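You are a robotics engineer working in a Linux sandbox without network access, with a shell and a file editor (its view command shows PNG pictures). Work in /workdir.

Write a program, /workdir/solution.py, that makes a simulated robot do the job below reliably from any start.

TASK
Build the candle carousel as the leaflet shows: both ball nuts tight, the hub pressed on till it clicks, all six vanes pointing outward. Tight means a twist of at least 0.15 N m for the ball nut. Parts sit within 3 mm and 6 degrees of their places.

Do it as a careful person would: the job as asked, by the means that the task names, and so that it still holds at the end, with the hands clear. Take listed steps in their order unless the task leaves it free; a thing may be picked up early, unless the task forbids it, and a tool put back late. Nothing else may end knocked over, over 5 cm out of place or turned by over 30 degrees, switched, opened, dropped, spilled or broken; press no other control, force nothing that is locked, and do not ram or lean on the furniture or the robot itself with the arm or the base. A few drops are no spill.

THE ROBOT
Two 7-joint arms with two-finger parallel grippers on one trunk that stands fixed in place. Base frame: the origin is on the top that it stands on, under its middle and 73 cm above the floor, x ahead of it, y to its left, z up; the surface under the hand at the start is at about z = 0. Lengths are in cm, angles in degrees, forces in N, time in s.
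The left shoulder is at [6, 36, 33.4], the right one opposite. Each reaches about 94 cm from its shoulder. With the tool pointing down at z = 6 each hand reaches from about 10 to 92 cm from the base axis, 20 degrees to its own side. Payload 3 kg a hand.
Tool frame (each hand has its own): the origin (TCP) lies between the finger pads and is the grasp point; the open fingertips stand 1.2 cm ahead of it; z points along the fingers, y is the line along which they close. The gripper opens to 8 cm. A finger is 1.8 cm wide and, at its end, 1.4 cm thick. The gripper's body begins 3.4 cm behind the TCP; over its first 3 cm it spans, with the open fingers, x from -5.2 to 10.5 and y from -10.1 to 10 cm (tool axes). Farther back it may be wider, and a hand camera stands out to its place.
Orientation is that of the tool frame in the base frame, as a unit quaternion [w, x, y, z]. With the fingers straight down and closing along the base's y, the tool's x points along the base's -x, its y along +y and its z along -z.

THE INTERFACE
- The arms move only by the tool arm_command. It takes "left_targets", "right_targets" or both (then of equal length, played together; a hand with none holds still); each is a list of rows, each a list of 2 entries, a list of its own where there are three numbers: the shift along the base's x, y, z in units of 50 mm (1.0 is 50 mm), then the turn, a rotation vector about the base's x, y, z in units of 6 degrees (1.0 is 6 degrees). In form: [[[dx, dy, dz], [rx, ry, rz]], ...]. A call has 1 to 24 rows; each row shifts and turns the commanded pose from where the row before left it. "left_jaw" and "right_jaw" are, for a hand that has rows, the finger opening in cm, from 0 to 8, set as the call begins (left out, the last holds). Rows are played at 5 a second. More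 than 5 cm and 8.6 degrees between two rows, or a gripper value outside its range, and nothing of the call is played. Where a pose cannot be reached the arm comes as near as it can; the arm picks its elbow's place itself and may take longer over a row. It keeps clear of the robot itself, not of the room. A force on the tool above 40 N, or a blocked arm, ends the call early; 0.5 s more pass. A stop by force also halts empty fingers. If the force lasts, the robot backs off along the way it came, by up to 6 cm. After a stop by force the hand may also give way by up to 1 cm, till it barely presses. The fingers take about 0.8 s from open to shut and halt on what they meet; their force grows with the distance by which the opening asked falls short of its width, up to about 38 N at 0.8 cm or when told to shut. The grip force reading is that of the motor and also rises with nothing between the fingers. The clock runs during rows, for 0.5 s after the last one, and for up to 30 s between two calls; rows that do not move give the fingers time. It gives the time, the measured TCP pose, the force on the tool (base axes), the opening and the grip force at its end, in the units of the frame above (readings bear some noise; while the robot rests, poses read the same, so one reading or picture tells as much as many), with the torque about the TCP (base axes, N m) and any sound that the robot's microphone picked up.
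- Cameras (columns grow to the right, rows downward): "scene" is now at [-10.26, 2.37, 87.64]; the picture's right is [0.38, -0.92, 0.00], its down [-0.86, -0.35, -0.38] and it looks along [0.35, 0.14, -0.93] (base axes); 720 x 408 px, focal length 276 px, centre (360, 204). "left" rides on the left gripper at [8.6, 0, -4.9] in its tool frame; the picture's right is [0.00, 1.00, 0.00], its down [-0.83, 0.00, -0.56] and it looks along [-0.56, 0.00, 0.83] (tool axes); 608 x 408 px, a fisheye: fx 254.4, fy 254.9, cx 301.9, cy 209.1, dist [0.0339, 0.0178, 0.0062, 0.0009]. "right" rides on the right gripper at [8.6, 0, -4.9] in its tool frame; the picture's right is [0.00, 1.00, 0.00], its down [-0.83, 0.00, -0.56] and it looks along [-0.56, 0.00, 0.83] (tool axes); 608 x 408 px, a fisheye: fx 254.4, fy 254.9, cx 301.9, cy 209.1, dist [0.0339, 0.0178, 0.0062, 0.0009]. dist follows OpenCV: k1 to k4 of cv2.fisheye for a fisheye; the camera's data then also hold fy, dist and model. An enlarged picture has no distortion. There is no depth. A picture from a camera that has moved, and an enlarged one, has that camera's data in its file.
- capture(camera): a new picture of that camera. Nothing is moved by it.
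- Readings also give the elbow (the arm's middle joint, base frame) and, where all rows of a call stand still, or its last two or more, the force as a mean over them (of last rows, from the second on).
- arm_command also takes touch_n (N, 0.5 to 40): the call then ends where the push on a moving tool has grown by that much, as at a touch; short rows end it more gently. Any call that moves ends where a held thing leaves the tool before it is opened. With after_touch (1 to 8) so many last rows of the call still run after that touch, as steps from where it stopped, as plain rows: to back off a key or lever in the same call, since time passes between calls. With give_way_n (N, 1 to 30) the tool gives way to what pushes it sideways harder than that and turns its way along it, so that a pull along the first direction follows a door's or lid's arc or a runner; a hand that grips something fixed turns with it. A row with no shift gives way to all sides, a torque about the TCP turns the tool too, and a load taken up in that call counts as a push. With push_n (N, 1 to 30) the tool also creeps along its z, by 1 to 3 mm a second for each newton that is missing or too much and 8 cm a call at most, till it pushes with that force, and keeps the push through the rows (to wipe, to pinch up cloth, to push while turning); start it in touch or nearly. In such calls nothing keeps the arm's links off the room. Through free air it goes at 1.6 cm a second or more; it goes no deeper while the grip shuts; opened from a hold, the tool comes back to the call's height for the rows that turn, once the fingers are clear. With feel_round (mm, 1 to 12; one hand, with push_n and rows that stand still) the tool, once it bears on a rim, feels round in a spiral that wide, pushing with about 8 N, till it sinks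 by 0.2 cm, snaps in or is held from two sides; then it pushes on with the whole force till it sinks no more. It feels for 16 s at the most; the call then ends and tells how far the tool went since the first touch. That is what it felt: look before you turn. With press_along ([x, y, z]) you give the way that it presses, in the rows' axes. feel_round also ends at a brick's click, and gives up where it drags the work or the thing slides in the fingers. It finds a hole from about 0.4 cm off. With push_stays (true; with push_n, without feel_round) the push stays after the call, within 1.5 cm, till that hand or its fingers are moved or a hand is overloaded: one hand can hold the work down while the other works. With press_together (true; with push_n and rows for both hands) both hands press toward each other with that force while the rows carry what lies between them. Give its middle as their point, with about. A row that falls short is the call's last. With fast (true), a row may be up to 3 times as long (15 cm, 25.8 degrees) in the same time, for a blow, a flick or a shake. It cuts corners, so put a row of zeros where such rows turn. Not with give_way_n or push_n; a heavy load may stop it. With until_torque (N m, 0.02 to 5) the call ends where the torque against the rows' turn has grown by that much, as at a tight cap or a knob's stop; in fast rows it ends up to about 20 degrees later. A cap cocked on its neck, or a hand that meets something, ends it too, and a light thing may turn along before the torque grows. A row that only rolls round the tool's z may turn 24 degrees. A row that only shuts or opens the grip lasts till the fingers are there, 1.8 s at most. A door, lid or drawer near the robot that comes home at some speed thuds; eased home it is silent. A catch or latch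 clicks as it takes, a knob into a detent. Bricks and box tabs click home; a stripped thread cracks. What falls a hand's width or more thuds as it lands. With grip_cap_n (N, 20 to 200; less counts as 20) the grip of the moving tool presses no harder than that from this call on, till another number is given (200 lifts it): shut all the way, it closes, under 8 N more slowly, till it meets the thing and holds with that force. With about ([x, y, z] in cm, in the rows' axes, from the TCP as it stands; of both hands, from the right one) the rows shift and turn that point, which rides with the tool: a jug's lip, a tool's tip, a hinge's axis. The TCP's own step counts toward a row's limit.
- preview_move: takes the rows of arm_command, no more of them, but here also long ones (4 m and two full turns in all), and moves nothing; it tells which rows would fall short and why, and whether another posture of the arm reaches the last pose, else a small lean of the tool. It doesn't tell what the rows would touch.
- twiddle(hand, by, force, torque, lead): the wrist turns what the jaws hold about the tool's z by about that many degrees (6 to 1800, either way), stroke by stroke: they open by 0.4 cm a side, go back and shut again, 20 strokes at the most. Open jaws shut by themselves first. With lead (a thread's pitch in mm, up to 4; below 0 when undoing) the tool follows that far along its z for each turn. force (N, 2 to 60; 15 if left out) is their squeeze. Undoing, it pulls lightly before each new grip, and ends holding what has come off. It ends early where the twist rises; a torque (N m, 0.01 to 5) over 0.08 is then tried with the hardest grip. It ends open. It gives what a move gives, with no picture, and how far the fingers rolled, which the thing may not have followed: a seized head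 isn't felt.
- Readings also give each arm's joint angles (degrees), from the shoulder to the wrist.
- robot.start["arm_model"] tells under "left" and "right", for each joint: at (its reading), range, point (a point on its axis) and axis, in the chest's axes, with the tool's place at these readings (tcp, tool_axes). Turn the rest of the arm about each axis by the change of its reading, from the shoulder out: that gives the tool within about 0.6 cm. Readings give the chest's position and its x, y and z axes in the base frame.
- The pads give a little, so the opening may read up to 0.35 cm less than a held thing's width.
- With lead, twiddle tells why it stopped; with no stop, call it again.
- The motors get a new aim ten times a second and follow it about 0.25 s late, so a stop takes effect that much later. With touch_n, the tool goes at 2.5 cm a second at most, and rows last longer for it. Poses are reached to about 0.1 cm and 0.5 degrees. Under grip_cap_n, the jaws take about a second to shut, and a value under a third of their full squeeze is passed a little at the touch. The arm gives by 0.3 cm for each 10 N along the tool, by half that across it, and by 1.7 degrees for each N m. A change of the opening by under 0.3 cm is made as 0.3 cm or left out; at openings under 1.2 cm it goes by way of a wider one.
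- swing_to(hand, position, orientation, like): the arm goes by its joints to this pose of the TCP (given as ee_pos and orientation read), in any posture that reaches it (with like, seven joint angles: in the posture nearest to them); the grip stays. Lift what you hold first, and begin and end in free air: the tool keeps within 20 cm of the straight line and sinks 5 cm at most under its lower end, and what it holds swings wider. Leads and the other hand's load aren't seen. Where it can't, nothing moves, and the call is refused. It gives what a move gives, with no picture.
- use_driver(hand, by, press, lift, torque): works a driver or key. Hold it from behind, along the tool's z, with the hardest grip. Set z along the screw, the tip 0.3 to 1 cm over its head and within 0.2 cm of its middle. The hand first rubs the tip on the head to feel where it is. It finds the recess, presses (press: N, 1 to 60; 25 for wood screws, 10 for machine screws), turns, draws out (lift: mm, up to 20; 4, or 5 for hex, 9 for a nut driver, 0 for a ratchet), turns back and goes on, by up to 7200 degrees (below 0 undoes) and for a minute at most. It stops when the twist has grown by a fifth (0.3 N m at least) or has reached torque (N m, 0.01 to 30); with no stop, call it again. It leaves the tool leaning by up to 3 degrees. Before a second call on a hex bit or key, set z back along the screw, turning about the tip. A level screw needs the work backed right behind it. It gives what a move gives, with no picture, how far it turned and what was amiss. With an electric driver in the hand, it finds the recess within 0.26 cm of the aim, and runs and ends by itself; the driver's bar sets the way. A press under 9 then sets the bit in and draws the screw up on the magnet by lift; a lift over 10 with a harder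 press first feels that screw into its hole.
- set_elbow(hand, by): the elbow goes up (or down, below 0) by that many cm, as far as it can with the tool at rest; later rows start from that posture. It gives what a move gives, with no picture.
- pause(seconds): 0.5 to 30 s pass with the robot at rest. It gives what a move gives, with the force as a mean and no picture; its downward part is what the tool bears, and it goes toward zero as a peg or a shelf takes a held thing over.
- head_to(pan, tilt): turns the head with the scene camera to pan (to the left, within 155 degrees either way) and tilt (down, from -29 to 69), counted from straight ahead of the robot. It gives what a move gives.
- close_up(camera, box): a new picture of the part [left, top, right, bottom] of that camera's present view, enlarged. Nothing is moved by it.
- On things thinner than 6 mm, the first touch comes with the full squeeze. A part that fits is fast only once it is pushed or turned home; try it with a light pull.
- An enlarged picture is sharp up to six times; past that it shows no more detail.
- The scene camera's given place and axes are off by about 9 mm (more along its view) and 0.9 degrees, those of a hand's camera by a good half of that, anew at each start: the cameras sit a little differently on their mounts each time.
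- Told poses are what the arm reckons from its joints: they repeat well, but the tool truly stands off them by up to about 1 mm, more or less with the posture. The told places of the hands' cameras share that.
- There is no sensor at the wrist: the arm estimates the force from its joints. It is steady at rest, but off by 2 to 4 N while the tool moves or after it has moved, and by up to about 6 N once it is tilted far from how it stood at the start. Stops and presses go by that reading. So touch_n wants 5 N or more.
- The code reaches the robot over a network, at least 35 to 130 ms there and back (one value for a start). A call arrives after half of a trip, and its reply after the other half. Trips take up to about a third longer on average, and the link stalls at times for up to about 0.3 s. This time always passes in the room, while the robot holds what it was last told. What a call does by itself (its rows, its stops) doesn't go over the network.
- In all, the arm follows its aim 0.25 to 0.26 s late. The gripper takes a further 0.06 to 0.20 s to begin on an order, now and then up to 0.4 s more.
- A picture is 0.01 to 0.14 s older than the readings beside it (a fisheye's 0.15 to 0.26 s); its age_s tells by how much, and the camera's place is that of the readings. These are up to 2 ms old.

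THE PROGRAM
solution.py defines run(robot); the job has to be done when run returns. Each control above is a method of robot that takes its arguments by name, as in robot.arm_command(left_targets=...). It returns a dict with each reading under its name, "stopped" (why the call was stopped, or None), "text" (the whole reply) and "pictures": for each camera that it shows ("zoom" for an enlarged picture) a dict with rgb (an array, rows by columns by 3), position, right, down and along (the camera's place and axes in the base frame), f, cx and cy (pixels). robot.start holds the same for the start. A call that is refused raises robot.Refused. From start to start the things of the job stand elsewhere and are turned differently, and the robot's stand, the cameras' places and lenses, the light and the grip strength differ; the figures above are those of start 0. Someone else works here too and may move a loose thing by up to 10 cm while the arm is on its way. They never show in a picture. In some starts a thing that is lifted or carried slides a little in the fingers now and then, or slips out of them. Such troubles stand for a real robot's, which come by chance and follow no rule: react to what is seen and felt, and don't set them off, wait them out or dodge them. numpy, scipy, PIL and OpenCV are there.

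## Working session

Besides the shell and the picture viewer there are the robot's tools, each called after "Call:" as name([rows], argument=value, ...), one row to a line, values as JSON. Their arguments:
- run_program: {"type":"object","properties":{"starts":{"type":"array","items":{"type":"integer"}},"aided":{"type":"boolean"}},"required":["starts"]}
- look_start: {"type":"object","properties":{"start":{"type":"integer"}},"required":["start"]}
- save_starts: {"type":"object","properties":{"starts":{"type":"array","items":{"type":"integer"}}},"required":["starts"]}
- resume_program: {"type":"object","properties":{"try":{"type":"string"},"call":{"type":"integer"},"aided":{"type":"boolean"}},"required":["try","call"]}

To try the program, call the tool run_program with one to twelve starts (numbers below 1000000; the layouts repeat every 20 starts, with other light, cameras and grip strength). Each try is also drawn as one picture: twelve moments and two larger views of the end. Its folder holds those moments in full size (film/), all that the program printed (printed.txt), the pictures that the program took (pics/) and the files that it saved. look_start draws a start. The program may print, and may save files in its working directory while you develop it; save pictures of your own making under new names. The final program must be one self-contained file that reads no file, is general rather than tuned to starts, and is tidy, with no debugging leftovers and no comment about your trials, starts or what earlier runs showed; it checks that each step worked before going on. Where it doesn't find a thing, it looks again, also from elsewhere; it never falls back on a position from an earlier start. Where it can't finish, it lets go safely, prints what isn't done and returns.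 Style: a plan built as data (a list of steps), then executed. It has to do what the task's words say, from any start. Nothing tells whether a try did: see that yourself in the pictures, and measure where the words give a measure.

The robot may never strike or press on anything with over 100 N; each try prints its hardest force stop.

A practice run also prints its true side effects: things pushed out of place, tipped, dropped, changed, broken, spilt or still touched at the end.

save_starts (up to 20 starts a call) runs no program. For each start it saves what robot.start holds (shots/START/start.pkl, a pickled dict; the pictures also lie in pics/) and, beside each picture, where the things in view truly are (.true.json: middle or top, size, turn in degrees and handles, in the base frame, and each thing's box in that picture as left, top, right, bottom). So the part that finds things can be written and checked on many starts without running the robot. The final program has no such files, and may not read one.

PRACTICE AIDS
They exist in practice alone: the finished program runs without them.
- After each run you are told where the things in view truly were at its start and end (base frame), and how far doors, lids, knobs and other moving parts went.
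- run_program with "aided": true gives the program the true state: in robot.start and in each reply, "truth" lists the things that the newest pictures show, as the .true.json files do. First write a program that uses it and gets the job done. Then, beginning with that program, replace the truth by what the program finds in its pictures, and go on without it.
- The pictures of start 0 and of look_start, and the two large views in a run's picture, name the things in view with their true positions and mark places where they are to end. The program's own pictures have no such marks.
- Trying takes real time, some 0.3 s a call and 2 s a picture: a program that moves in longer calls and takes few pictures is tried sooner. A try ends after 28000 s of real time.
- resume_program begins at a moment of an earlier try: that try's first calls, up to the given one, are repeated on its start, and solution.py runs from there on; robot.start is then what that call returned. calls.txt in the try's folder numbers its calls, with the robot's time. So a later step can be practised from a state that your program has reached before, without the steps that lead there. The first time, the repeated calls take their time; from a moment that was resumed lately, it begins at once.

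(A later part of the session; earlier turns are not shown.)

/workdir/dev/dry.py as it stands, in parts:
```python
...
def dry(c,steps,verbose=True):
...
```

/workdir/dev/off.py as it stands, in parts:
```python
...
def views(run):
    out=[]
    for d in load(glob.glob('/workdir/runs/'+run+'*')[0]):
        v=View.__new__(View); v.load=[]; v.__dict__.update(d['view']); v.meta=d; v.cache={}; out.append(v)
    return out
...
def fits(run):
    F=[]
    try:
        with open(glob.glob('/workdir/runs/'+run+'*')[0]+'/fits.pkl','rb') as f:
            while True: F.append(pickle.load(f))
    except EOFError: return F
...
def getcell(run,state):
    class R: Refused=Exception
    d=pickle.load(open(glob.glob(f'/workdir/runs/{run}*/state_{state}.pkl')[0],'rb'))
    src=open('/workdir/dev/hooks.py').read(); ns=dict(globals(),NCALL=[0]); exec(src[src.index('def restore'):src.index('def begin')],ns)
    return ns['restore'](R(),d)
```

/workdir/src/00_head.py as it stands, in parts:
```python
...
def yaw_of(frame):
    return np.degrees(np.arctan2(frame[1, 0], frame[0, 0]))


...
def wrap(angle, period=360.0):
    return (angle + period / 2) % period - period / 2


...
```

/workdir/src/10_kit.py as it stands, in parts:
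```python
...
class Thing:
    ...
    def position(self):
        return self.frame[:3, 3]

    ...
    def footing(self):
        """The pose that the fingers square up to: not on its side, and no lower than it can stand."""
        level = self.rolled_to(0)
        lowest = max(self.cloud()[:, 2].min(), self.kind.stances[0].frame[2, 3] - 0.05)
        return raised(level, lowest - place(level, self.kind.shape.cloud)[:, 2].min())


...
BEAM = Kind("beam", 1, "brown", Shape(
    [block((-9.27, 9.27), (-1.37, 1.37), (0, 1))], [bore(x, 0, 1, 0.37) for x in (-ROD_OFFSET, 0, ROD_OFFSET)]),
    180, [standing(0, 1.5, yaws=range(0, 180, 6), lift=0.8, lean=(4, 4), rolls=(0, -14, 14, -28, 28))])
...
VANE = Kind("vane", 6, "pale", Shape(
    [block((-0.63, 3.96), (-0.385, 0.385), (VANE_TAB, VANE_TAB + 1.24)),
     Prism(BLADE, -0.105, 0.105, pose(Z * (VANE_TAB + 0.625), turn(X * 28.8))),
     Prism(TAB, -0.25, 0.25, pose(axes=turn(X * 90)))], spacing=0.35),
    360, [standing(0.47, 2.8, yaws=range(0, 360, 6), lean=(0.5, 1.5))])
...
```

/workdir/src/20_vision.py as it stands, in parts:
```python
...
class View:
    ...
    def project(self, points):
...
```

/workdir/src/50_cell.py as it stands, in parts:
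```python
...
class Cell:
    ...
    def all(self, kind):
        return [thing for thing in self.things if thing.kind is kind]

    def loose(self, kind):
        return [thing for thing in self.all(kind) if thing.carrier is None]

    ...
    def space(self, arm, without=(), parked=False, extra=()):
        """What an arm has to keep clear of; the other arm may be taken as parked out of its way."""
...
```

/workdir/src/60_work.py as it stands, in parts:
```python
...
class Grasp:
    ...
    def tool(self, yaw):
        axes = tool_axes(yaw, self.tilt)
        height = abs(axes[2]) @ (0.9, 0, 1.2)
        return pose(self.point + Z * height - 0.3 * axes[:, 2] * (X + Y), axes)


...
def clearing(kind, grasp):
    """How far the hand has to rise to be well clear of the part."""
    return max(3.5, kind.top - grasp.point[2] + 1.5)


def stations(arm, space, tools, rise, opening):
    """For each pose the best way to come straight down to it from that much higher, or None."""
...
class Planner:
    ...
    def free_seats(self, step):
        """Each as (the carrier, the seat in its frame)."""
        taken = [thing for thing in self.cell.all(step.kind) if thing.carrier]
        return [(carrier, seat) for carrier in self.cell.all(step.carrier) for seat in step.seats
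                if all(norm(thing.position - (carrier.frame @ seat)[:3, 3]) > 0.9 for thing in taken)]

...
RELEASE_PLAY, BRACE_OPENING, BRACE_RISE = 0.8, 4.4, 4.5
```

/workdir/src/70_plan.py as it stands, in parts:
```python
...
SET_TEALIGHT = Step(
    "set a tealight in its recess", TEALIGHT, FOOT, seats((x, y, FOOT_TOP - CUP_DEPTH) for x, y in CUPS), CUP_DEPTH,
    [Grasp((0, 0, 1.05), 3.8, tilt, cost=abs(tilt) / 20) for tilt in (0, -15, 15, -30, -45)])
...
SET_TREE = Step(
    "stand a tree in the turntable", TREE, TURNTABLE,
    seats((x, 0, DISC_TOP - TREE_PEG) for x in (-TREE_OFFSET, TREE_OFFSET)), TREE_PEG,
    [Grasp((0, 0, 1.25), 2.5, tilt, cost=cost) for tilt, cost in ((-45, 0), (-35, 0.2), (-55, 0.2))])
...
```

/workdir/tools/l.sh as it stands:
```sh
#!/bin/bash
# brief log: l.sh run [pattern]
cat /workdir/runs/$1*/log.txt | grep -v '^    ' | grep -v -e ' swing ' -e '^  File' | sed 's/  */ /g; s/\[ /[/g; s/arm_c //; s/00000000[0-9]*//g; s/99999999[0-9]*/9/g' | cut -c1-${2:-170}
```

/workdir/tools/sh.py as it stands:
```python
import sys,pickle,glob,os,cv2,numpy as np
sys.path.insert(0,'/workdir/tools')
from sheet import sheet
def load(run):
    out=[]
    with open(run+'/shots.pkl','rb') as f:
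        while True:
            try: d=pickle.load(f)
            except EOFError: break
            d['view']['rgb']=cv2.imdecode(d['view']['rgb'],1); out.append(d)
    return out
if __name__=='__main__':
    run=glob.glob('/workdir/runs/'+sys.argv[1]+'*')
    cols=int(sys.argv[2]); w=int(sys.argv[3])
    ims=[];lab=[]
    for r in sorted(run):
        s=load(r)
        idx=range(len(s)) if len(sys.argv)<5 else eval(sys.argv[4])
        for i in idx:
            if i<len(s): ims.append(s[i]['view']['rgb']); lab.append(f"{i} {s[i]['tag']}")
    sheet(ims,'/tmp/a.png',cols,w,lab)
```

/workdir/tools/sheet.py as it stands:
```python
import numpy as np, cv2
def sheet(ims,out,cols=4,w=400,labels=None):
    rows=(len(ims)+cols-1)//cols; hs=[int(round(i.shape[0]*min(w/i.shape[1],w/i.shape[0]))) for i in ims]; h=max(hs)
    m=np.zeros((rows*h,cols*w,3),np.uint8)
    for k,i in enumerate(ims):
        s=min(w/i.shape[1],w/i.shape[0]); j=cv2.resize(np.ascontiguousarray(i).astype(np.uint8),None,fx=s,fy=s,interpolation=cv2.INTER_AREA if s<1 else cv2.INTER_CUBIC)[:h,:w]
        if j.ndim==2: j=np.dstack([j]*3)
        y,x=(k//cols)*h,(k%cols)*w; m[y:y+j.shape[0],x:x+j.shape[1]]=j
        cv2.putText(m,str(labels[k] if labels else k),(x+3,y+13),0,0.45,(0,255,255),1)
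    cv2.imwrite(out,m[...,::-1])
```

```bash
cd /workdir && tools/l.sh 046_start33 200 | awk '/STATE 18/{f=1} f' | head -42; for r in 20 22 28 29 31 33; do echo -n "$r hub: "; tools/l.sh 046_start$r | grep 'fit hub' | sed 's/.* m \([0-9.]*\) .*/\1/' | tr '\n' ' '; echo; done
```

```text
STATE 18 call 869 real 2820
WAY vane [29.75 44.01 0.41] left tilt 0 yaws -90 -61 cost 3.31 1.29 1.12 [15. 15. -38. 154. -151. -16. 40.] [44. -10. -0. 145. 0. 44. -17.] cpu 1.62
 #872 l 2 {'left_jaw': 1.98} t 1376.7 [39. 39.01 54.01] F [0.9 -0.6 -1.3] g 2.0 
 fit vane [137] m 0.64 [29.78 44.2 0.43] d [0.03 0.19 0.02] [-1. 0. -0.3] lean 0.43
 #879 l 1 t 1385.5 [29.83 42.94 6.89] F [-1.3 -0.3 -0.9] g 2.0 
 #880 l 9 {'touch_n': 8} t 1388.0 [29.72 43.02 3.51] F [-0.1 -0.8 0. ] g 2.0 
 fit vane [138, 137] m 0.61 [29.77 44.11 0.3 ] d [-0.01 -0.09 -0.14] [-0.5 0.4 0.1] lean 0.37
 #882 l 3 t 1389.7 [29.73 42.94 3.37] F [0.6 0.8 -0.3] g 2.0 
 #883 l 2 {'left_jaw': 0.0} t 1390.9 [29.73 42.94 3.37] F [0.5 1. -0.4] g 0.7 
 #884 l 5 t 1392.5 [29.74 42.96 6.84] F [-1.4 0.6 0.8] g 0.7 
 fit vane [139] m 0.53 [29.75 44.08 3.76] d [0.02 -0.04 -0. ] [0.1 -0. 0.1] lean 0.34
 fit vane [139] m 0.53 [29.75 44.07 3.76] d [0.02 -0.06 -0.01] [0.1 -0.1 0.1] lean 0.3
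 REFUSED swing_to it found no way there; nothing moved [12. -14. -8. 143. -105. -3. 50.] [-3.4, -16.2, -12.9, 142.4, -157.5, -27.4, 82.0]
 fit vane [140] m 0.81 [37.76 5.99 20.84] d [0.02 -0.03 0.01] [0.1 -0.2 -0. ] lean 0.37
 fit vane [140] m 0.82 [37.73 6.04 20.88] d [-0.01 0.02 0.04] [0.4 -0.3 -0. ] lean 0.28
 fit foot [140] m 0.74 [36.79 7.44 -0.14] d [0.01 -0.22 -0.11] [-0. -0. 0.2] lean 0.03
 fit ? [140] m 0.56 [36.87 7.54 0.39] d [-0.13 0.01 -0.05] [-0. 0.3 -1. ] lean 0.45
 fit hub [140] m 0.81 [36.79 7.48 17.07] d [0. 0. 0.] [0.6 0.2 -0.3] lean 0.3
 #893 l 1 t 1407.1 [38.23 4.87 23.41] F [1.3 1.5 -0.3] g 0.7 
 #894 l 5 t 1408.8 [38.12 4.96 22.33] F [0.4 0.2 -0.6] g 0.7 
 fit vane [141] m 0.57 [37.61 5.92 19.26] d [-0.01 0. 0. ] [0. 0.2 -0.1] lean 0.32
 fit vane [141] m 0.57 [37.57 5.97 19.29] d [-0.05 0.06 0.03] [0.1 0.4 -0.2] lean 0.49
 fit hub [141, 140] m 0.71 [36.81 7.46 17.02] d [0.03 -0.02 -0.06] [0.1 0.1 -1.7] lean 0.42
 #896 l 3 t 1410.7 [38.17 4.78 22.12] F [-1.6 0.5 -0.2] g 0.7 
 #897 l 3 t 1412.0 [38.16 4.81 22.01] F [-0.8 1.4 1. ] g 0.7 
 #898 l 3 t 1413.2 [38.16 4.81 22.01] F [-0.7 1.4 1.2] g 0.7 
 #899 l 3 t 1414.5 [38.07 4.78 22.1 ] F [-0.7 1.3 -0.9] g 0.7 
 #900 l 3 t 1415.7 [38.12 4.79 22.09] F [-2. -1.6 -0.3] g 0.7 
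 #901 l 9 {'touch_n': 7} t 1417.4 [38.14 4.77 21.98] F [0.3 0.8 1.8] g 0.7 in row 5 (left hand): the force on the tool changed by as much as was as 
 #902 l 3 t 1418.7 [38.11 4.81 24.01] F [-0.4 -1.1 -0.8] g 0.7 
 fit vane [142] m 0.82 [37.63 5.8 20.95] d [-0. 0. 0.] [0. -0.2 0. ] lean 0.26
 fit vane [142] m 0.82 [37.62 5.83 20.97] d [-0.02 0.03 0.02] [0.2 -0.3 0.1] lean 0.37
 fit foot [142] m 0.61 [36.79 7.46 -0.18] d [0.01 0.02 -0.04] [-0. -0. -0.1] lean 0.02
 fit ? [142] m 0.5 [36.79 7.56 0.36] d [-0.08 -0.01 0.02] [0. 0.3 2.2] lean 0.73
 fit hub [142] m 0.63 [36.89 7.37 16.86] d [0.06 -0.1 -0.14] [0.4 -0. -2.9] lean 0.87
 #904 l 1 t 1421.6 [38.29 4.64 23.08] F [0. 0. 0.4] g 0.7 
 #905 l 4 t 1423.1 [38.3 4.58 22.1 ] F [-1.3 0.5 1.5] g 0.7 
 fit vane [143] m 0.56 [37.81 5.6 19.05] d [0.01 0. 0. ] [0.1 0.1 0.1] lean 1.02
 fit vane [143] m 0.61 [37.73 5.75 19.18] d [-0.07 0.16 0.13] [0.7 0. 0.1] lean 1.52
 fit hub [143, 142] m 0.28 [36.98 7.11 16.72] d [0.09 -0.26 -0.13] [0. 0.1 -0.2] lean 0.94
TROUBLE the hub is not where it was
STATE r3 call 906 real 2959
20 hub: 0.02 0.96 0.79 0.65 0.66 0.88 0.88 0.65 0.66 0.75 0.91 0.85 0.86 0.81 0.87 0.81 0.88 0.82 0.87 0.74 0.63 0.17 0.29 0.27 0.25 0.27 
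22 hub: 0.93 0.79 0.69 0.71 0.87 0.88 0.74 0.72 0.69 0.91 0.89 0.86 0.79 0.87 0.79 0.89 0.85 0.87 0.82 0.74 0.69 0.76 0.45 0.43 0.27 0.0 
28 hub: 0.95 0.82 0.71 0.7 0.89 0.89 0.68 0.69 0.89 0.89 0.68 0.7 0.76 0.91 0.87 0.89 0.86 0.87 0.85 0.93 0.88 0.85 0.67 0.59 0.35 0.0 0.0 0.23 0.35 
29 hub: 0.94 0.81 0.72 0.71 0.86 0.86 0.71 0.72 0.78 0.94 0.89 0.87 0.76 0.88 0.84 0.95 0.83 0.87 0.72 0.9 0.83 0.88 0.41 0.0 0.47 
31 hub: 0.96 0.79 0.68 0.7 0.87 0.88 0.68 0.69 0.78 0.9 0.87 0.88 0.85 0.89 0.85 0.92 0.88 0.83 0.7 0.84 0.77 0.89 0.85 0.89 0.82 0.87 0.68 0.76 0.3 0.0 0.0 0.0 
33 hub: 0.94 0.82 0.71 0.69 0.86 0.86 0.68 0.68 0.8 0.94 0.91 0.87 0.77 0.88 0.84 0.88 0.8 0.89 0.62 0.89 0.65 0.89 0.83 0.81 0.71 0.63 0.28 0.36 0.17 
```

```bash
cd /workdir && cat tools/ov.py; python3 tools/ov.py 046_start33 2 700 '[140,141,142,143]'; grep -h -B3 TROUBLE runs/046_start{20,22,28,29,31}/log.txt | grep -B1 -e 'hub is not' | head -0; for r in 20 22 28 29 31; do tools/l.sh 046_start$r 150 | grep -m1 -B14 -e 'hub is not' | grep -v 'fit vane' | grep -v ' l 3 t' ; echo; done
```

```text
# overlay fits: ov.py run cols width [view ids]
exec(open('/workdir/dev/off.py').read())
run=sorted(glob.glob('/workdir/runs/'+sys.argv[1]+'*'))[0]; V=views(run.split('/')[-1]); cols=int(sys.argv[2]); w=int(sys.argv[3])
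K={k.name:k for k in (*KIT,LEAFLET,RACK_SLOT)}
F=[]
try:
    with open(run+'/fits.pkl','rb') as f:
        while True: F.append(pickle.load(f))
except (EOFError,FileNotFoundError): pass
ids=eval(sys.argv[4]) if len(sys.argv)>4 else sorted({f['ids'][0] for f in F})
ims=[]
for i in ids:
    v=V[i]; img=v.rgb.copy()
    for f in F:
        if f['ids'][0]==i and f['name'] in K: img=draw(v,K[f['name']].shape,f['frame'],img,(255,0,255) if f['match']>0.3 else (255,0,0),1,[Thing(K[n],fr) for n,fr in f['others']])
        if f['ids'][0]==i and f.get('parts'): img=draw(v,Assembly([Thing(K[n],f['frame']@fr) for n,fr in f['parts']]),f['frame'],img,(0,255,255),1,[Thing(K[n],fr) for n,fr in f['others']])
    ims.append(img)
sheet(ims,'/tmp/a.png',cols,w,[str(i) for i in ids])
 #721 l 2 {'left_jaw': 3.2} t 1105.5 [34.09 21.99 15.75] F [-1.2 -2.8 1.2] g 3.16 
 #722 l 2 {'left_jaw': 0.0} t 1106.7 [34.09 21.99 15.76] F [-1.1 -2.9 1.2] g 2.36 
 #723 l 12 t 1109.6 [34.12 22. 15.76] F [-0.1 -0.3 -0.3] g 2.47 
 #724 l 2 {'left_jaw': 3.2} t 1110.8 [34.12 22. 15.75] F [-0.6 0.2 -0.2] g 3.16 
 #725 r 2 {'right_jaw': 4.4} t 1111.9 [33.08 5.92 13.53] F [-4.8 0.3 -0.2] g 4.35 
 #726 r 6 t 1113.7 [33.02 5.95 18.1 ] F [-2.7 -2.4 0.3] g 4.35 
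 fit foot [108] m 0.76 [33.61 14.33 0. ] d [0.03 -0.02 0.01] [-0. 0.1 -0.5] lean 0.11
 #728 l 2 {'left_jaw': 3.2} t 1114.9 [34.12 22. 15.75] F [-0.6 0.2 -0.2] g 3.16 
 #729 l 5 t 1116.5 [34.15 22.02 19.26] F [-1.7 -2.1 -0.2] g 3.16 
 fit ball nut [109] m 0.86 [34.21 21.97 13.48] d [0.04 -0.16 -0.01] [0. -0. 0.] lean 0.1
STATE 12 call 730 real 2454
WAY hub [50.8 -17.15 -0. ] left tilt 0 yaws 162 -140 cost 0.24 0.0 0.0 [50. 45. -0. 91. -0. 44. -148.] [38. -24. 0. 162. -0. 42. -102.] cpu 0.52
 #734 l 2 {'left_jaw': 7.1} t 1124.6 [34.15 22.02 19.25] F [-1.6 -2.2 -0.2] g 7.06 
 fit hub [110] m 0.02 [50.68 -17.27 -0. ] d [-0.11 -0.12 -0. ] [0. -0. 0.3] lean 0.01
TROUBLE the hub is not where it was

 #904 l 8 {'touch_n': 7} t 1380.3 [29.74 10.03 22.02] F [1.1 -1.7 1.2] g 0.73 in row 5 (left hand): the force on the tool changed by as much as was as
 fit foot [149] m 0.42 [28.16 7.41 -0. ] d [0.01 0.02 0.05] [-0. 0. 2.] lean 0.03
 fit ? [149] m 0.3 [28.12 7.46 0.52] d [-0.05 0.01 -0.02] [-0.1 0.1 -2.9] lean 0.31
 fit hub [149] m 0.43 [28.25 7.25 17.53] d [0.11 -0.21 0.12] [-0.1 -0.1 -1.7] lean 0.36
 #907 l 2 t 1384.9 [29.92 9.44 22.58] F [0.5 -0.3 -0.1] g 0.73 
 #908 l 4 t 1386.4 [30.02 9.48 22.01] F [0.4 -1.9 4.9] g 0.73 
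 fit hub [150, 149] m 0.27 [28.52 7.17 17.5 ] d [0.27 -0.08 -0.03] [0. 0.1 1.2] lean 0.45
TROUBLE the hub is not where it was

 #880 l 10 {'touch_n': 7} t 1361.9 [36.23 16.47 22.09] F [0.4 2. -0.2] g 0.71 in row 5 (left hand): the force on the tool changed by as much as was as
 #881 l 17 {'touch_n': 10} t 1363.7 [36.31 16.43 22.07] F [1.1 -0.1 -0.3] g 0.71 in row 6 (left hand): the force on the tool changed by as much as was
 #882 l 17 {'touch_n': 14} t 1365.9 [36.32 16.4 22.07] F [0.5 -0.8 1.4] g 0.71 in row 8 (left hand): the force on the tool changed by as much as was a
 #883 l 17 {'touch_n': 18} t 1368.2 [36.33 16.37 22.07] F [1.4 -0.1 0.5] g 0.71 in row 9 (left hand): the force on the tool changed by as much as was 
TROUBLE the vane stopped 1.1 cm short of its seat
STATE r2 call 883 real 3064
 #886 l 2 t 1370.9 [36.19 16.44 24.19] F [3. 0. -1.] g 0.71 
 fit foot [140, 141] m 0.7 [34.3 18.21 -0.03] d [-0.01 0.07 0.04] [-0. 0. -0.9] lean 0.03
 fit foot [142] m 0.72 [34.36 18.14 -0.07] d [0.06 -0.07 -0.04] [0. -0. 0.8] lean 0.04
 fit ? [142] m 0.49 [34.32 18.24 0.42] d [0.02 0.03 -0.05] [-0.3 -0.2 -3.7] lean 0.6
 fit hub [142] m 0.0 [34.28 18.45 17.64] d [0. 0. 0.] [-0. -0. 0.] lean 1.3
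TROUBLE the hub is not where it was

 #880 l 1 t 1351.5 [29.66 42.94 6.99] F [2. -1.3 0.5] g 2.02 
 #881 l 9 {'touch_n': 8} t 1353.9 [29.65 42.91 3.71] F [-0.9 0.3 -1.2] g 2.02 
 #884 l 2 {'left_jaw': 0.0} t 1357.0 [29.7 42.99 3.49] F [-0.3 0.5 -0.3] g 0.7 
 #885 l 5 t 1358.6 [29.68 42.99 7.01] F [1.3 -0.7 0.4] g 0.7 
 REFUSED swing_to it found no way there; nothing moved [25. 3. -26. 150. -99. 7. 15.] [12.8, 14.5, -38.2, 153.9, -148.7, -17.0, 35.5]
 fit foot [145] m 0.65 [32.8 6.38 0.02] d [-0.07 0.01 0.02] [0. -0. 0.4] lean 0.05
 fit ? [145] m 0.37 [32.8 6.37 0.64] d [-0.06 -0.11 0.05] [0.2 0.3 -1.7] lean 0.73
 fit hub [145] m 0.0 [33.01 6.27 17.58] d [0. 0. 0.] [0. 0. 0.] lean 0.74
TROUBLE the hub is not where it was

 #891 r 3 t 1351.0 [34.85 18.39 22.22] F [1.8 0.9 -1.4] g 0.73 
 #892 r 8 {'touch_n': 7} t 1353.0 [34.84 18.47 21.96] F [0.8 -1. -1.1] g 0.73 in row 7 (right hand): the force on the tool changed by as much as was a
 #893 r 3 t 1354.2 [34.81 18.43 23.97] F [1.9 1.6 -2.5] g 0.73 
 #895 r 4 t 1355.7 [33.78 19.48 24. ] F [1.1 -0.3 0. ] g 0.73 
 fit foot [141] m 0.59 [36.43 16.03 -0.11] d [-0.04 0.02 -0.02] [0. 0. -1.3] lean 0.12
 fit ? [141] m 0.7 [36.49 16.07 0.32] d [0.05 0.05 0.02] [-0. -0. -1.] lean 0.74
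 fit hub [141] m 0.76 [36.63 15.76 17.9 ] d [0.09 -0.18 0.49] [0.1 0.3 -1.3] lean 0.14
 #897 r 2 t 1358.3 [35.09 18.22 23.68] F [2.2 2.2 -1.1] g 0.73 
 #898 r 4 t 1359.7 [35.12 18.29 22.69] F [2.2 -0.2 -0.3] g 0.73 
 fit hub [142, 141] m 0.3 [36.78 15.7 17.93] d [0.15 -0.06 0.03] [0.1 0.1 -0.3] lean 0.09
TROUBLE the hub is not where it was
```

View /tmp/a.png

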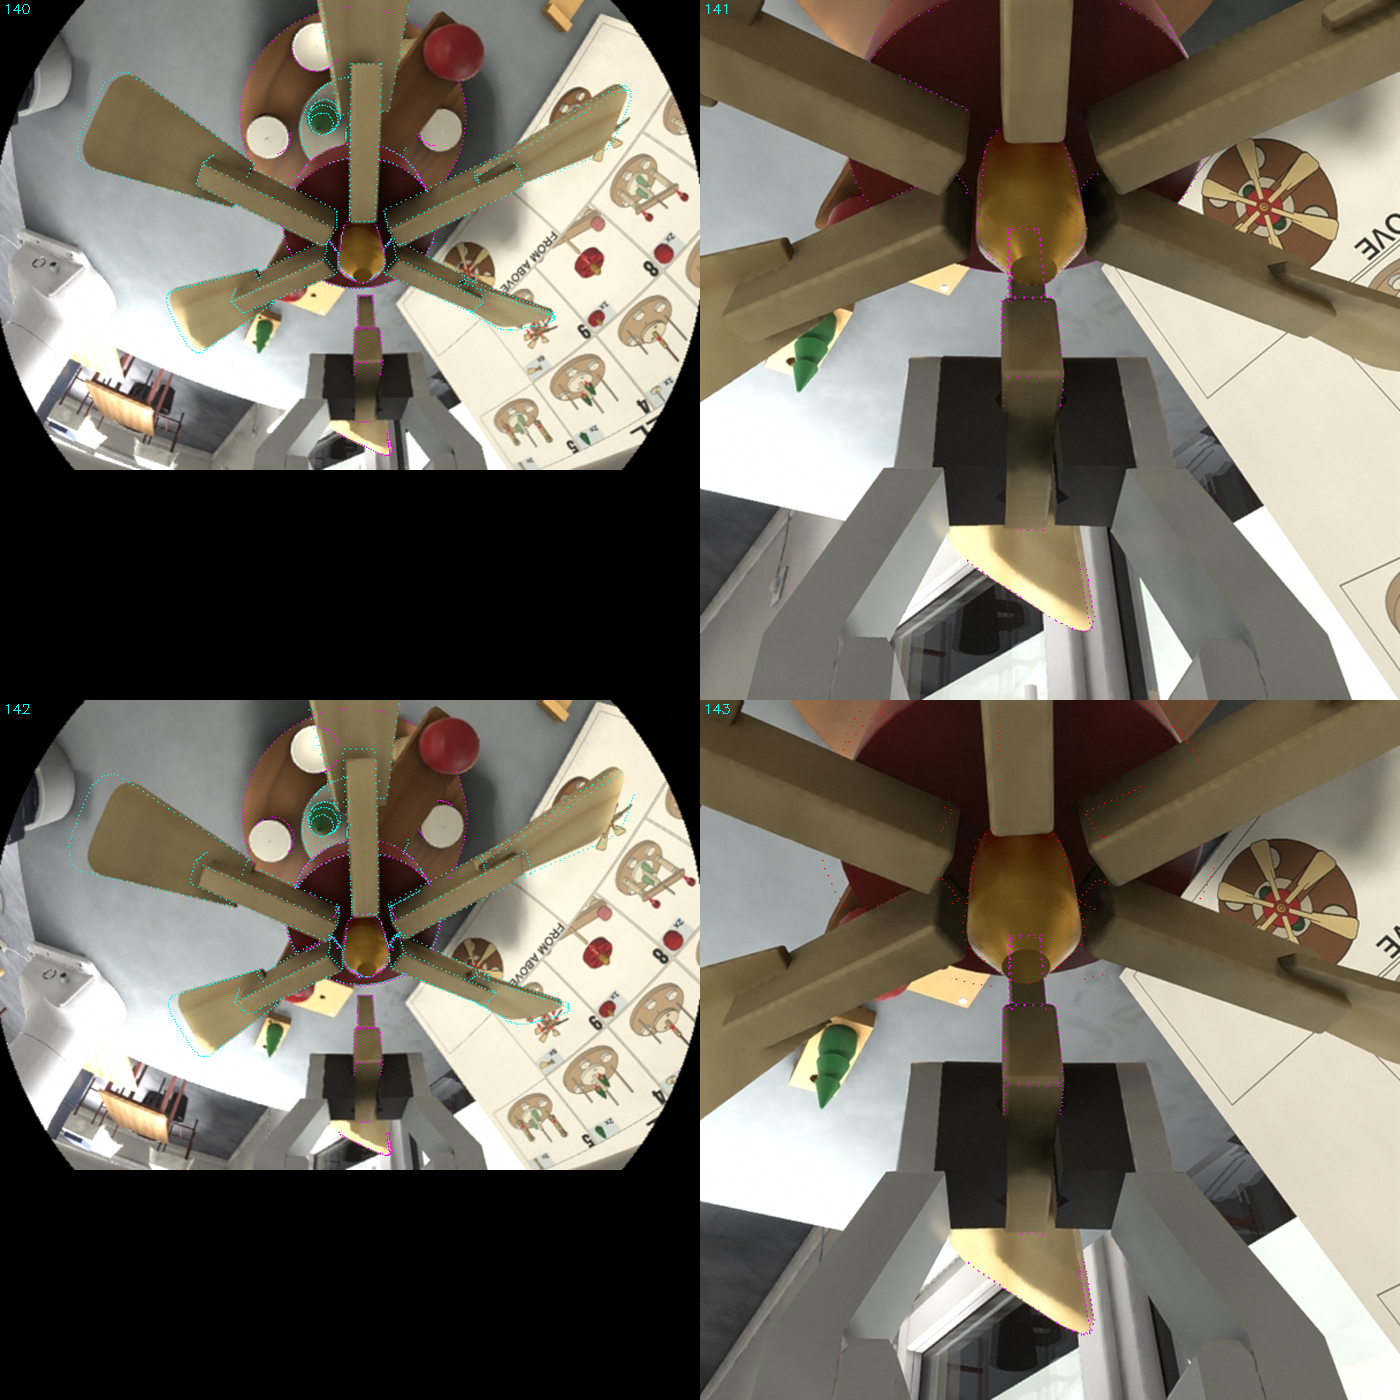

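```bash
cd /workdir && cat > /tmp/s1.py <<'E'
import re,sys,glob
for r in sys.argv[1:]:
  for d in sorted(glob.glob(f'/workdir/runs/{r}*')):
    L=open(d+'/log.txt').read().split('\n'); cur=None; out=[]
    for l in L:
        l=re.sub(r'\s+',' ',l).replace('[ ','[')
        if l.startswith('WAY'):
            if cur: out.append(cur)
            cur=None
            if l.startswith('WAY vane'): m=re.search(r'(left|right) tilt (\S+)',l); cur=m[1][0]+m[2]+':'
        elif cur:
            m=re.match(r' fit hub \[\d+, \d+\] m (\S+) \[(\S+) (\S+) (\S+) ?\]',l)
            if m: cur+=f' h{m[4]}/{m[1]}'
            m=re.search(r"touch_n': (7|10|14|18)\} t \S+ \[(\S+) (\S+) (\S+) ?\] F \[(\S+) (\S+) (\S+) ?\] g \S+ ?(.*)",l)
            if m: cur+=f' {m[4]}'+('!' if m[8].strip() else '')
            if 'feel_round' in l: cur+=' FEEL'+re.search(r't \S+ \[(\S+) (\S+) (\S+) ?\]',l)[3]
            if l.startswith('TROUBLE'): cur+=' <'+l[8:30]+'>'
    if cur: out.append(cur)
    if out: print(d[-7:]); print('\n'.join('   '+o[:190] for o in out))
E
python3 /tmp/s1.py 046
```

```text
start20
   l0: h17.17/0.85 21.25 20.44!
   r0: h17.19/0.81 22.03! h17.21/0.81 21.25 20.52
   l-15: h17.11/0.82 22.05! h16.99/0.74 22.24! FEEL20.7 20.96 20.72! 20.69 20.68 <the vane stopped 0.4 c> h16.64/0.17 <the hub is not where i> <the hub is not where i> <the hub is not where i> 
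start22
   r-15: h17.29/0.89 21.68 20.81
   l15: h17.15/0.79 22.19! h17.18/0.79 22.2! FEEL20.69 21.11 20.67
   r0: h17.27/0.85 21.35 20.53
   r0: h17.29/0.82 21.38 20.53
   l0: h17.18/0.69 21.24 20.48
   l0: h17.38/0.45 22.02! h17.5/0.27 <the hub is not where i> <the turntable is not w> <the turntable is not w> <the hub is not where i> <the foot is not where > <the turntable is not w>
start28
   l0: h17.18/0.87 21.25 20.44
   r0: h17.32/0.86 21.31 20.55
   l-15: h17.22/0.85 22.24! h17.22/0.88 22.26! FEEL20.71 21.15 20.74!
   l15: h17.38/0.67 21.59 20.68
   l-15: h17.69/0.35 22.09! 22.07! 22.07! 22.07! <the vane stopped 1.1 c> <the hub is not where i> <the hub is not where i> <the hub is not where i> <the vane has slid in t> 2.27!
   l-25: <the vane is not where >
   l-54: <the rack slot is not w> 4.99! 4.88! FEEL3.55 3.54 <the vane is not where >
start29
   r-25: h17.2/0.89 21.51 20.85
   l15: h17.28/0.76 21.55 20.68
   r0: h17.2/0.84 21.99! h17.19/0.83 22.01! FEEL20.51 20.94 20.5
   r15: h17.22/0.72 21.52 20.66
   l0: h17.38/0.83 21.86! h17.51/0.41 21.98! FEEL20.47 20.81 20.44
   l0: <the hub is not where i> <the turntable is not w> <the turntable is not w> <the foot is not where > <the vane has slid in t> 2.52!
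start31
   r0: h17.14/0.87 21.22 20.45
   l0: h17.22/0.85 21.97! h17.22/0.85 21.31 20.47
   l-15: h17.19/0.88 21.46 20.74
   l15: h17.18/0.7 22.1! h17.17/0.77 22.12! FEEL20.6 21.05 20.62
   l-15: h17.25/0.85 22.29! h17.2/0.82 21.47 20.83! 20.79 20.76
   l-54: 5.16! 5.16! FEEL3.67 4. 3.66!
   r0: h17.4/0.68 21.96! h17.93/0.3 <the hub is not where i> <the hub is not where i> <the hub is not where i> <the foot is not where > <the hub is not where i> <the foot is not where >
start33
   r-36: h17.27/0.91 21.78 20.89
   l15: h17.12/0.77 21.51 20.69
   r0: h17.24/0.84 21.32 20.53
   r15: h17.18/0.8 22.23! <the foot is not where > h17.16/0.62 22.25! h17.14/0.65 22.25! FEEL20.76 21.22 20.73
   r-15: h17.23/0.83 21.52 20.77
   l0: h17.02/0.71 21.98! h16.72/0.28 <the hub is not where i> h16.51/0.17 <the hub is not where i> <the turntable is not w> <the turntable is not w> <the turntable is not w> <the turntable is 
```

```bash
cd /workdir && cat > /tmp/s2.py <<'E'
exec(open('/workdir/dev/off.py').read())
import re
for d in sorted(glob.glob('/workdir/runs/046*')):
    L=[re.sub(r'\s+',' ',l).replace('[ ','[').replace(' ]',']') for l in open(d+'/log.txt')]
    F=fits(d.split('/')[-1])
    pos=lambda l: np.array(re.search(r' t \S+ \[(.*?)\]',l)[1].split(),float)
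    for i,l in enumerate(L):
        if l.startswith('WAY'): way=l
        if 'feel_round' in l:
            j=i-1
            while 'touch_n' in L[j] or not L[j].startswith(' #'): j-=1
            k=i
            while not re.match(r' fit \w.* \[\d+(, \d+)?\] m',L[k]) or way.split()[1] not in L[k]: k-=1
            vid=int(re.search(r'\[(\d+)',L[k])[1]); f=[f for f in F if f['ids'][0]==vid and f['name'].split()[0]==way.split()[1]][0]
            R=f['frame'][:3,:3]
            e=i+1
            while e<len(L)-1 and 'touch_n' in L[e]: e+=1
            print(d[-7:],way.split()[1],re.search(r'(left|right) tilt (\S+)',way)[0],'hit',(pos(L[i-1])-pos(L[j]))@R,'feel',(pos(l)-pos(L[j]))@R,'end',(pos(L[e-1])-pos(L[j]))@R, re.search(r'F \[.*?\]',L[e-1])[0])
E
python3 /tmp/s2.py
```

```text
start20 vane left tilt -15 hit [-0.01  0.02  0.03] feel [-0.29  0.05 -1.51] end [-0.16  0.03 -1.53] F [-1.6 -0.8 23.6]
start21 tree right tilt -55 hit [-0.    0.   -0.36] feel [-0.03 -0.11 -1.41] end [-0.04 -0.02 -1.42] F [-0.9 -0.1 11.9]
start22 vane left tilt 15 hit [ 0.1  -0.11 -0.13] feel [ 0.06  0.12 -1.64] end [ 0.03  0.1  -1.66] F [-0.2 -1.6 5.4]
start28 hub left tilt 0 hit [ 0.01 -0.05 -0.28] feel [-0.08  0.14 -1.45] end [-0.01  0.11 -1.75] F [-1.1 -0.5 28.9]
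start28 vane left tilt -15 hit [ 0.06 -0.05 -0.01] feel [ 0.05  0.18 -1.56] end [ 0.    0.11 -1.53] F [-1.3 -0.1 0.2]
start28 vane left tilt -54 hit [ 0.   -0.07 -0.35] feel [ 0.03 -0.15 -1.68] end [ 0.03 -0.14 -1.69] F [1.1 0.7 3.6]
start29 vane right tilt 0 hit [ 0.01 -0.01 -0.12] feel [-0.09  0.18 -1.62] end [-0.1  -0.02 -1.63] F [1.6 1.7 7.9]
start29 vane left tilt 0 hit [-0.04  0.04 -0.01] feel [ 0.32 -0.04 -1.52] end [ 0.24 -0.04 -1.55] F [1.1 0.1 5.1]
start31 ball right tilt 0.0 hit [ 0.    0.06 -0.4 ] feel [-0.06 -0.2  -1.02] end [-0.06 -0.2  -1.02] F [2.2 -0.3 -0.6]
start31 vane left tilt 15 hit [ 0.04 -0.04 -0.17] feel [-0.11  0.1  -1.69] end [-0.11 -0.02 -1.67] F [1.2 0.9 6.5]
start31 vane left tilt -54 hit [-0.03 -0.   -0.05] feel [ 0.34 -0.02 -1.54] end [ 0.34  0.01 -1.55] F [-0.3 0.5 2.2]
start33 vane right tilt 15 hit [-0.    0.01 -0.13] feel [-0.22  0.11 -1.62] end [-0.08  0.06 -1.65] F [-0.4 -0.6 5.7]
```

```bash
cd /workdir && cat > /tmp/p9.py <<'E'
exec(open('/workdir/dev/dry.py').read())
for r,s,step in (('046_start21','f6',SET_TREE),('046_start22','f6',SET_TREE),('046_start31','f5',SET_TREE),('046_start33','f6',SET_TREE),('046_start30','f3',SET_TEALIGHT)):
    c=getcell(r,s); p=Planner(c)
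    print(r,[(t.kind.name[:3],*t.position[:2].round(1).tolist()) for t in c.things if t.carrier is None and t.kind not in(VANE,BEAM)])
    for arm in c.arms:
        for g in step.grasps:
            holds=[g.tool(y) for y in g.yaws]; o=[]
            for t in c.loose(step.kind):
                f=stations(arm,c.space(arm,[t],parked=True),[t.footing()@h for h in holds],clearing(step.kind,g),g.opening)
                o.append([round(wrap(yaw_of(t.footing())+y)) for y,k in zip(g.yaws,f) if k])
            for car,seat in p.free_seats(step):
                f=stations(arm,c.space(arm,parked=True),[car.frame@seat@h for h in holds],step.approach+2,g.width+RELEASE_PLAY)
                o.append(('put',[round(wrap(yaw_of(car.frame@seat)+y)) for y,k in zip(g.yaws,f) if k]))
            if step is SET_TREE: print('  ',arm.side,g.tilt,o)
E
python3 /tmp/p9.py; tools/l.sh 046_start30 300 | grep found | head -12
```

```text
046_start21 [('foo', 33.9, 7.9), ('lea', 51.7, 2.8), ('tre', 38.9, -22.6), ('hub', 49.7, -24.8), ('pil', 20.3, -4.5), ('pil', 32.5, -14.0), ('bal', 31.8, -24.6), ('bal', 26.5, -26.6)]
   left -45 [[0, 30, -135, -120, -15], ('put', [])]
   left -35 [[0, 15, -135, -120, -105, -90, -45, -30, -15], ('put', [])]
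   left -55 [[], ('put', [])]
   right -45 [[0, 30, -135, -120, -105, -90, -60, -45, -30, -15], ('put', [])]
   right -35 [[0, 15, -135, -120, -105, -90, -75, -60, -45, -30, -15], ('put', [])]
   right -55 [[-135, -120, -105, -90, -60, -45], ('put', [])]
046_start22 [('foo', 28.0, 7.2), ('lea', 52.4, 5.6), ('tre', 39.0, -22.7), ('hub', 47.4, -24.0), ('pil', 32.2, -12.6), ('pil', 44.6, -4.8), ('bal', 25.9, -25.0), ('bal', 42.2, -34.1)]
   left -45 [[15, 30, -150, -135, -120], ('put', [])]
   left -35 [[0, 15, 30, -150, -135, -120, -105, -90, -30, -15], ('put', [])]
   left -55 [[], ('put', [167])]
   right -45 [[15, 30, -135, -120, -105, -90, -45, -30], ('put', [])]
   right -35 [[0, 15, 30, -135, -120, -105, -90, -60, -45, -30, -15], ('put', [])]
   right -55 [[-135, -120, -105, -90], ('put', [167])]
046_start31 [('foo', 36.5, 16.0), ('lea', 52.1, 14.1), ('tre', 38.9, -12.7), ('tre', 38.9, -18.3), ('hub', 46.5, -14.3), ('pil', 21.6, 6.9), ('pil', 31.5, -9.7), ('bal', 34.1, -24.0), ('bal', 31.1, -14.0)]
   left -45 [[15, 30], [0, -105, -90, -15], ('put', []), ('put', [])]
   left -35 [[15, 30], [0, -120, -105, -90, -75, -60, -45, -30, -15], ('put', []), ('put', [])]
   left -55 [[], [], ('put', []), ('put', [])]
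   right -45 [[15, 30], [0, -105, -90, -75, -60, -45, -15], ('put', []), ('put', [])]
   right -35 [[15, 30], [0, -120, -105, -90, -75, -60, -45, -30, -15], ('put', []), ('put', [])]
   right -55 [[], [-90, -75, -60, -45], ('put', []), ('put', [])]
046_start33 [('foo', 36.8, 7.6), ('lea', 52.5, 10.9), ('tre', 38.9, -22.6), ('hub', 58.4, -20.0), ('pil', 18.6, -5.9), ('pil', 29.3, -11.1), ('bal', 24.2, -33.0), ('bal', 24.9, -17.4)]
   left -45 [[0, 15, 30, -165, -150, -135, -120, -15], ('put', [])]
   left -35 [[0, 15, 30, 45, 60, 75, 90, 105, 150, 165, -165, -150, -135, -120, -105, -90, -30, -15], ('put', [])]
   left -55 [[0, 15], ('put', [])]
   right -45 [[0, 15, 30, 105, -135, -120, -105, -90, -75, -60, -45, -30, -15], ('put', [])]
   right -35 [[0, 15, 30, 45, 60, 75, 90, 105, 120, 135, 150, 165, -135, -120, -105, -90, -75, -60, -45, -30, -15], ('put', [])]
   right -55 [[0, 15, -135, -120, -105, -90, -75, -60, -45, -30, -15], ('put', [])]
046_start30 [('foo', 30.9, 6.0), ('lea', 52.6, 8.9), ('tur', 42.5, -13.0), ('tre', 39.0, -22.6), ('tre', 38.9, -28.2), ('hub', 57.2, -17.9), ('pil', 31.2, -9.6), ('pil', 31.6, -18.7), ('bal', 24.4, -25.1), ('bal', 32.4, -30.4), ('tea', 74.6, -55.6)]
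 found [('foot', 30.3, 6.4, 0.1, -77, 0)]
 found [('leaflet', 52.6, 8.9, 0.1, 1, 0)]
 found [('turntable', 42.5, -13.0, 0.3, 0, 0)]
 found [('tree', 39.0, -22.6, 0.3, 0, 0), ('tree', 38.9, -28.2, 0.3, 0, 0)]
 found [('hub', 57.2, -17.9, -0.0, 8, 0)]
 found [('beam', 43.5, 30.2, 0.4, 109, 9)]
 found [('vane', 29.7, 44.0, 0.4, -90, 1), ('vane', 29.7, 30.0, 0.5, -90, 0), ('vane', 24.5, 44.0, 0.4, -89, 1), ('vane', 24.5, 30.0, 0.5, -90, 0), ('vane', 35.0, 44.0, 0.4, -90, 1), ('vane', 34.9, 30.0, 0.5, -90, 0)]
 found [('pillar', 31.2, -9.6, -0.0, 0, 0), ('pillar', 31.6, -18.7, -0.1, 0, 0)]
 found [('tealight', 26.4, -18.0, 0.0, 0, 0), ('tealight', 19.1, -18.5, -0.0, 0, 0), ('tealight', 19.5, -11.9, 0.0, 0, 0)]
 found [('ball nut', 24.4, -25.1, -0.1, 0, 0), ('ball nut', 32.4, -30.4, -0.1, 0, 0)]
 found [('tealight', 74.6, -55.6, -0.1, 0, 0)]
 found []
```

```bash
cd /workdir && cat > /tmp/p10.py <<'E'
exec(open('/workdir/dev/off.py').read())
V=views('046_start30'); c=getcell('046_start30',0)
W=[v for v in V[:22] if v.dist is not None]
ims=[]
for v in W:
    a=getattr(c,v.meta['side']); v.camera=v.told@a.mounting
    u=v.project(np.array([32.6,-35.8,1.8])).astype(int)
    if (u>0).all() and (u<v.size).all():
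        img=v.rgb.copy(); cv2.circle(img,tuple(u),22,(255,0,0),1); ims.append((v.id,img))
sheet([i for _,i in ims][:9],'/tmp/a.png',3,460,[str(k) for k,_ in ims][:9]); print([k for k,_ in ims])
E
python3 /tmp/p10.py
```

```text
[0, 7, 8, 10, 12, 16, 17, 18]
```

View /tmp/a.png

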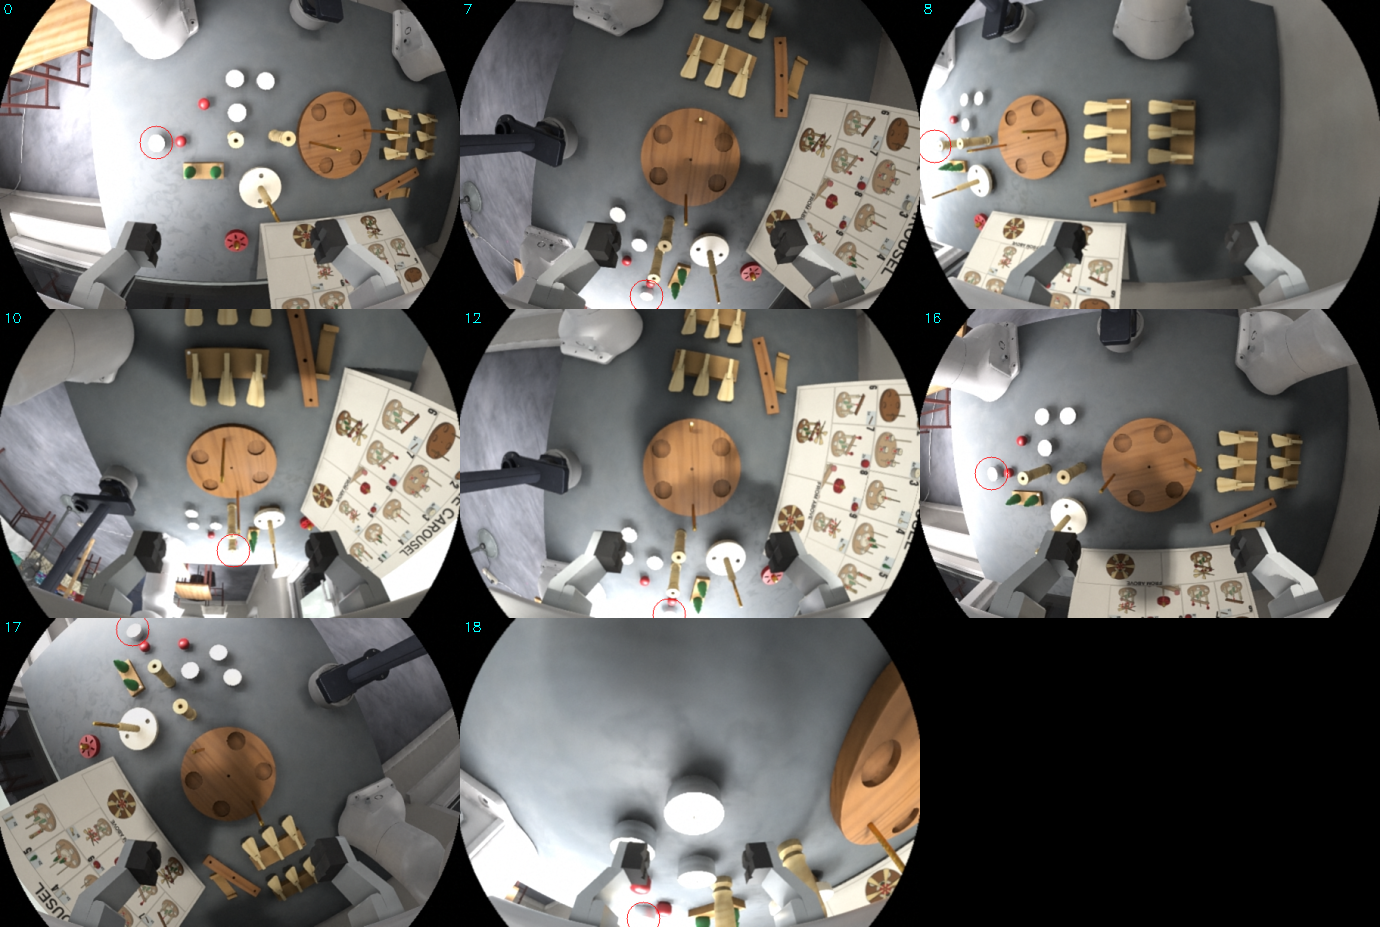

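```bash
cd /workdir && for r in 20 24 29 33; do echo == $r; tools/l.sh 046_start$r 210 | grep -e WAY -e 'TROUBLE the .* refuses' -e REFUSED | grep -B3 'TROUBLE' | sed 's/swing_to it found no way there; nothing moved//' | grep -v '^--' | uniq | head -8; tools/l.sh 046_start$r 210 | grep -e WAY -e 'TROUBLE the .* refuses' | grep -B1 -A1 TROUBLE | grep WAY; done; grep -c REFUSED runs/046*/log.txt | tr '\n' ' '
```

```text
== 20
== 24
== 29
== 33
runs/046_start20/log.txt:18 runs/046_start21/log.txt:0 runs/046_start22/log.txt:2 runs/046_start24/log.txt:8 runs/046_start26/log.txt:0 runs/046_start27/log.txt:2 runs/046_start28/log.txt:5 runs/046_start29/log.txt:6 runs/046_start30/log.txt:0 runs/046_start31/log.txt:7 runs/046_start32/log.txt:2 runs/046_start33/log.txt:5 
```

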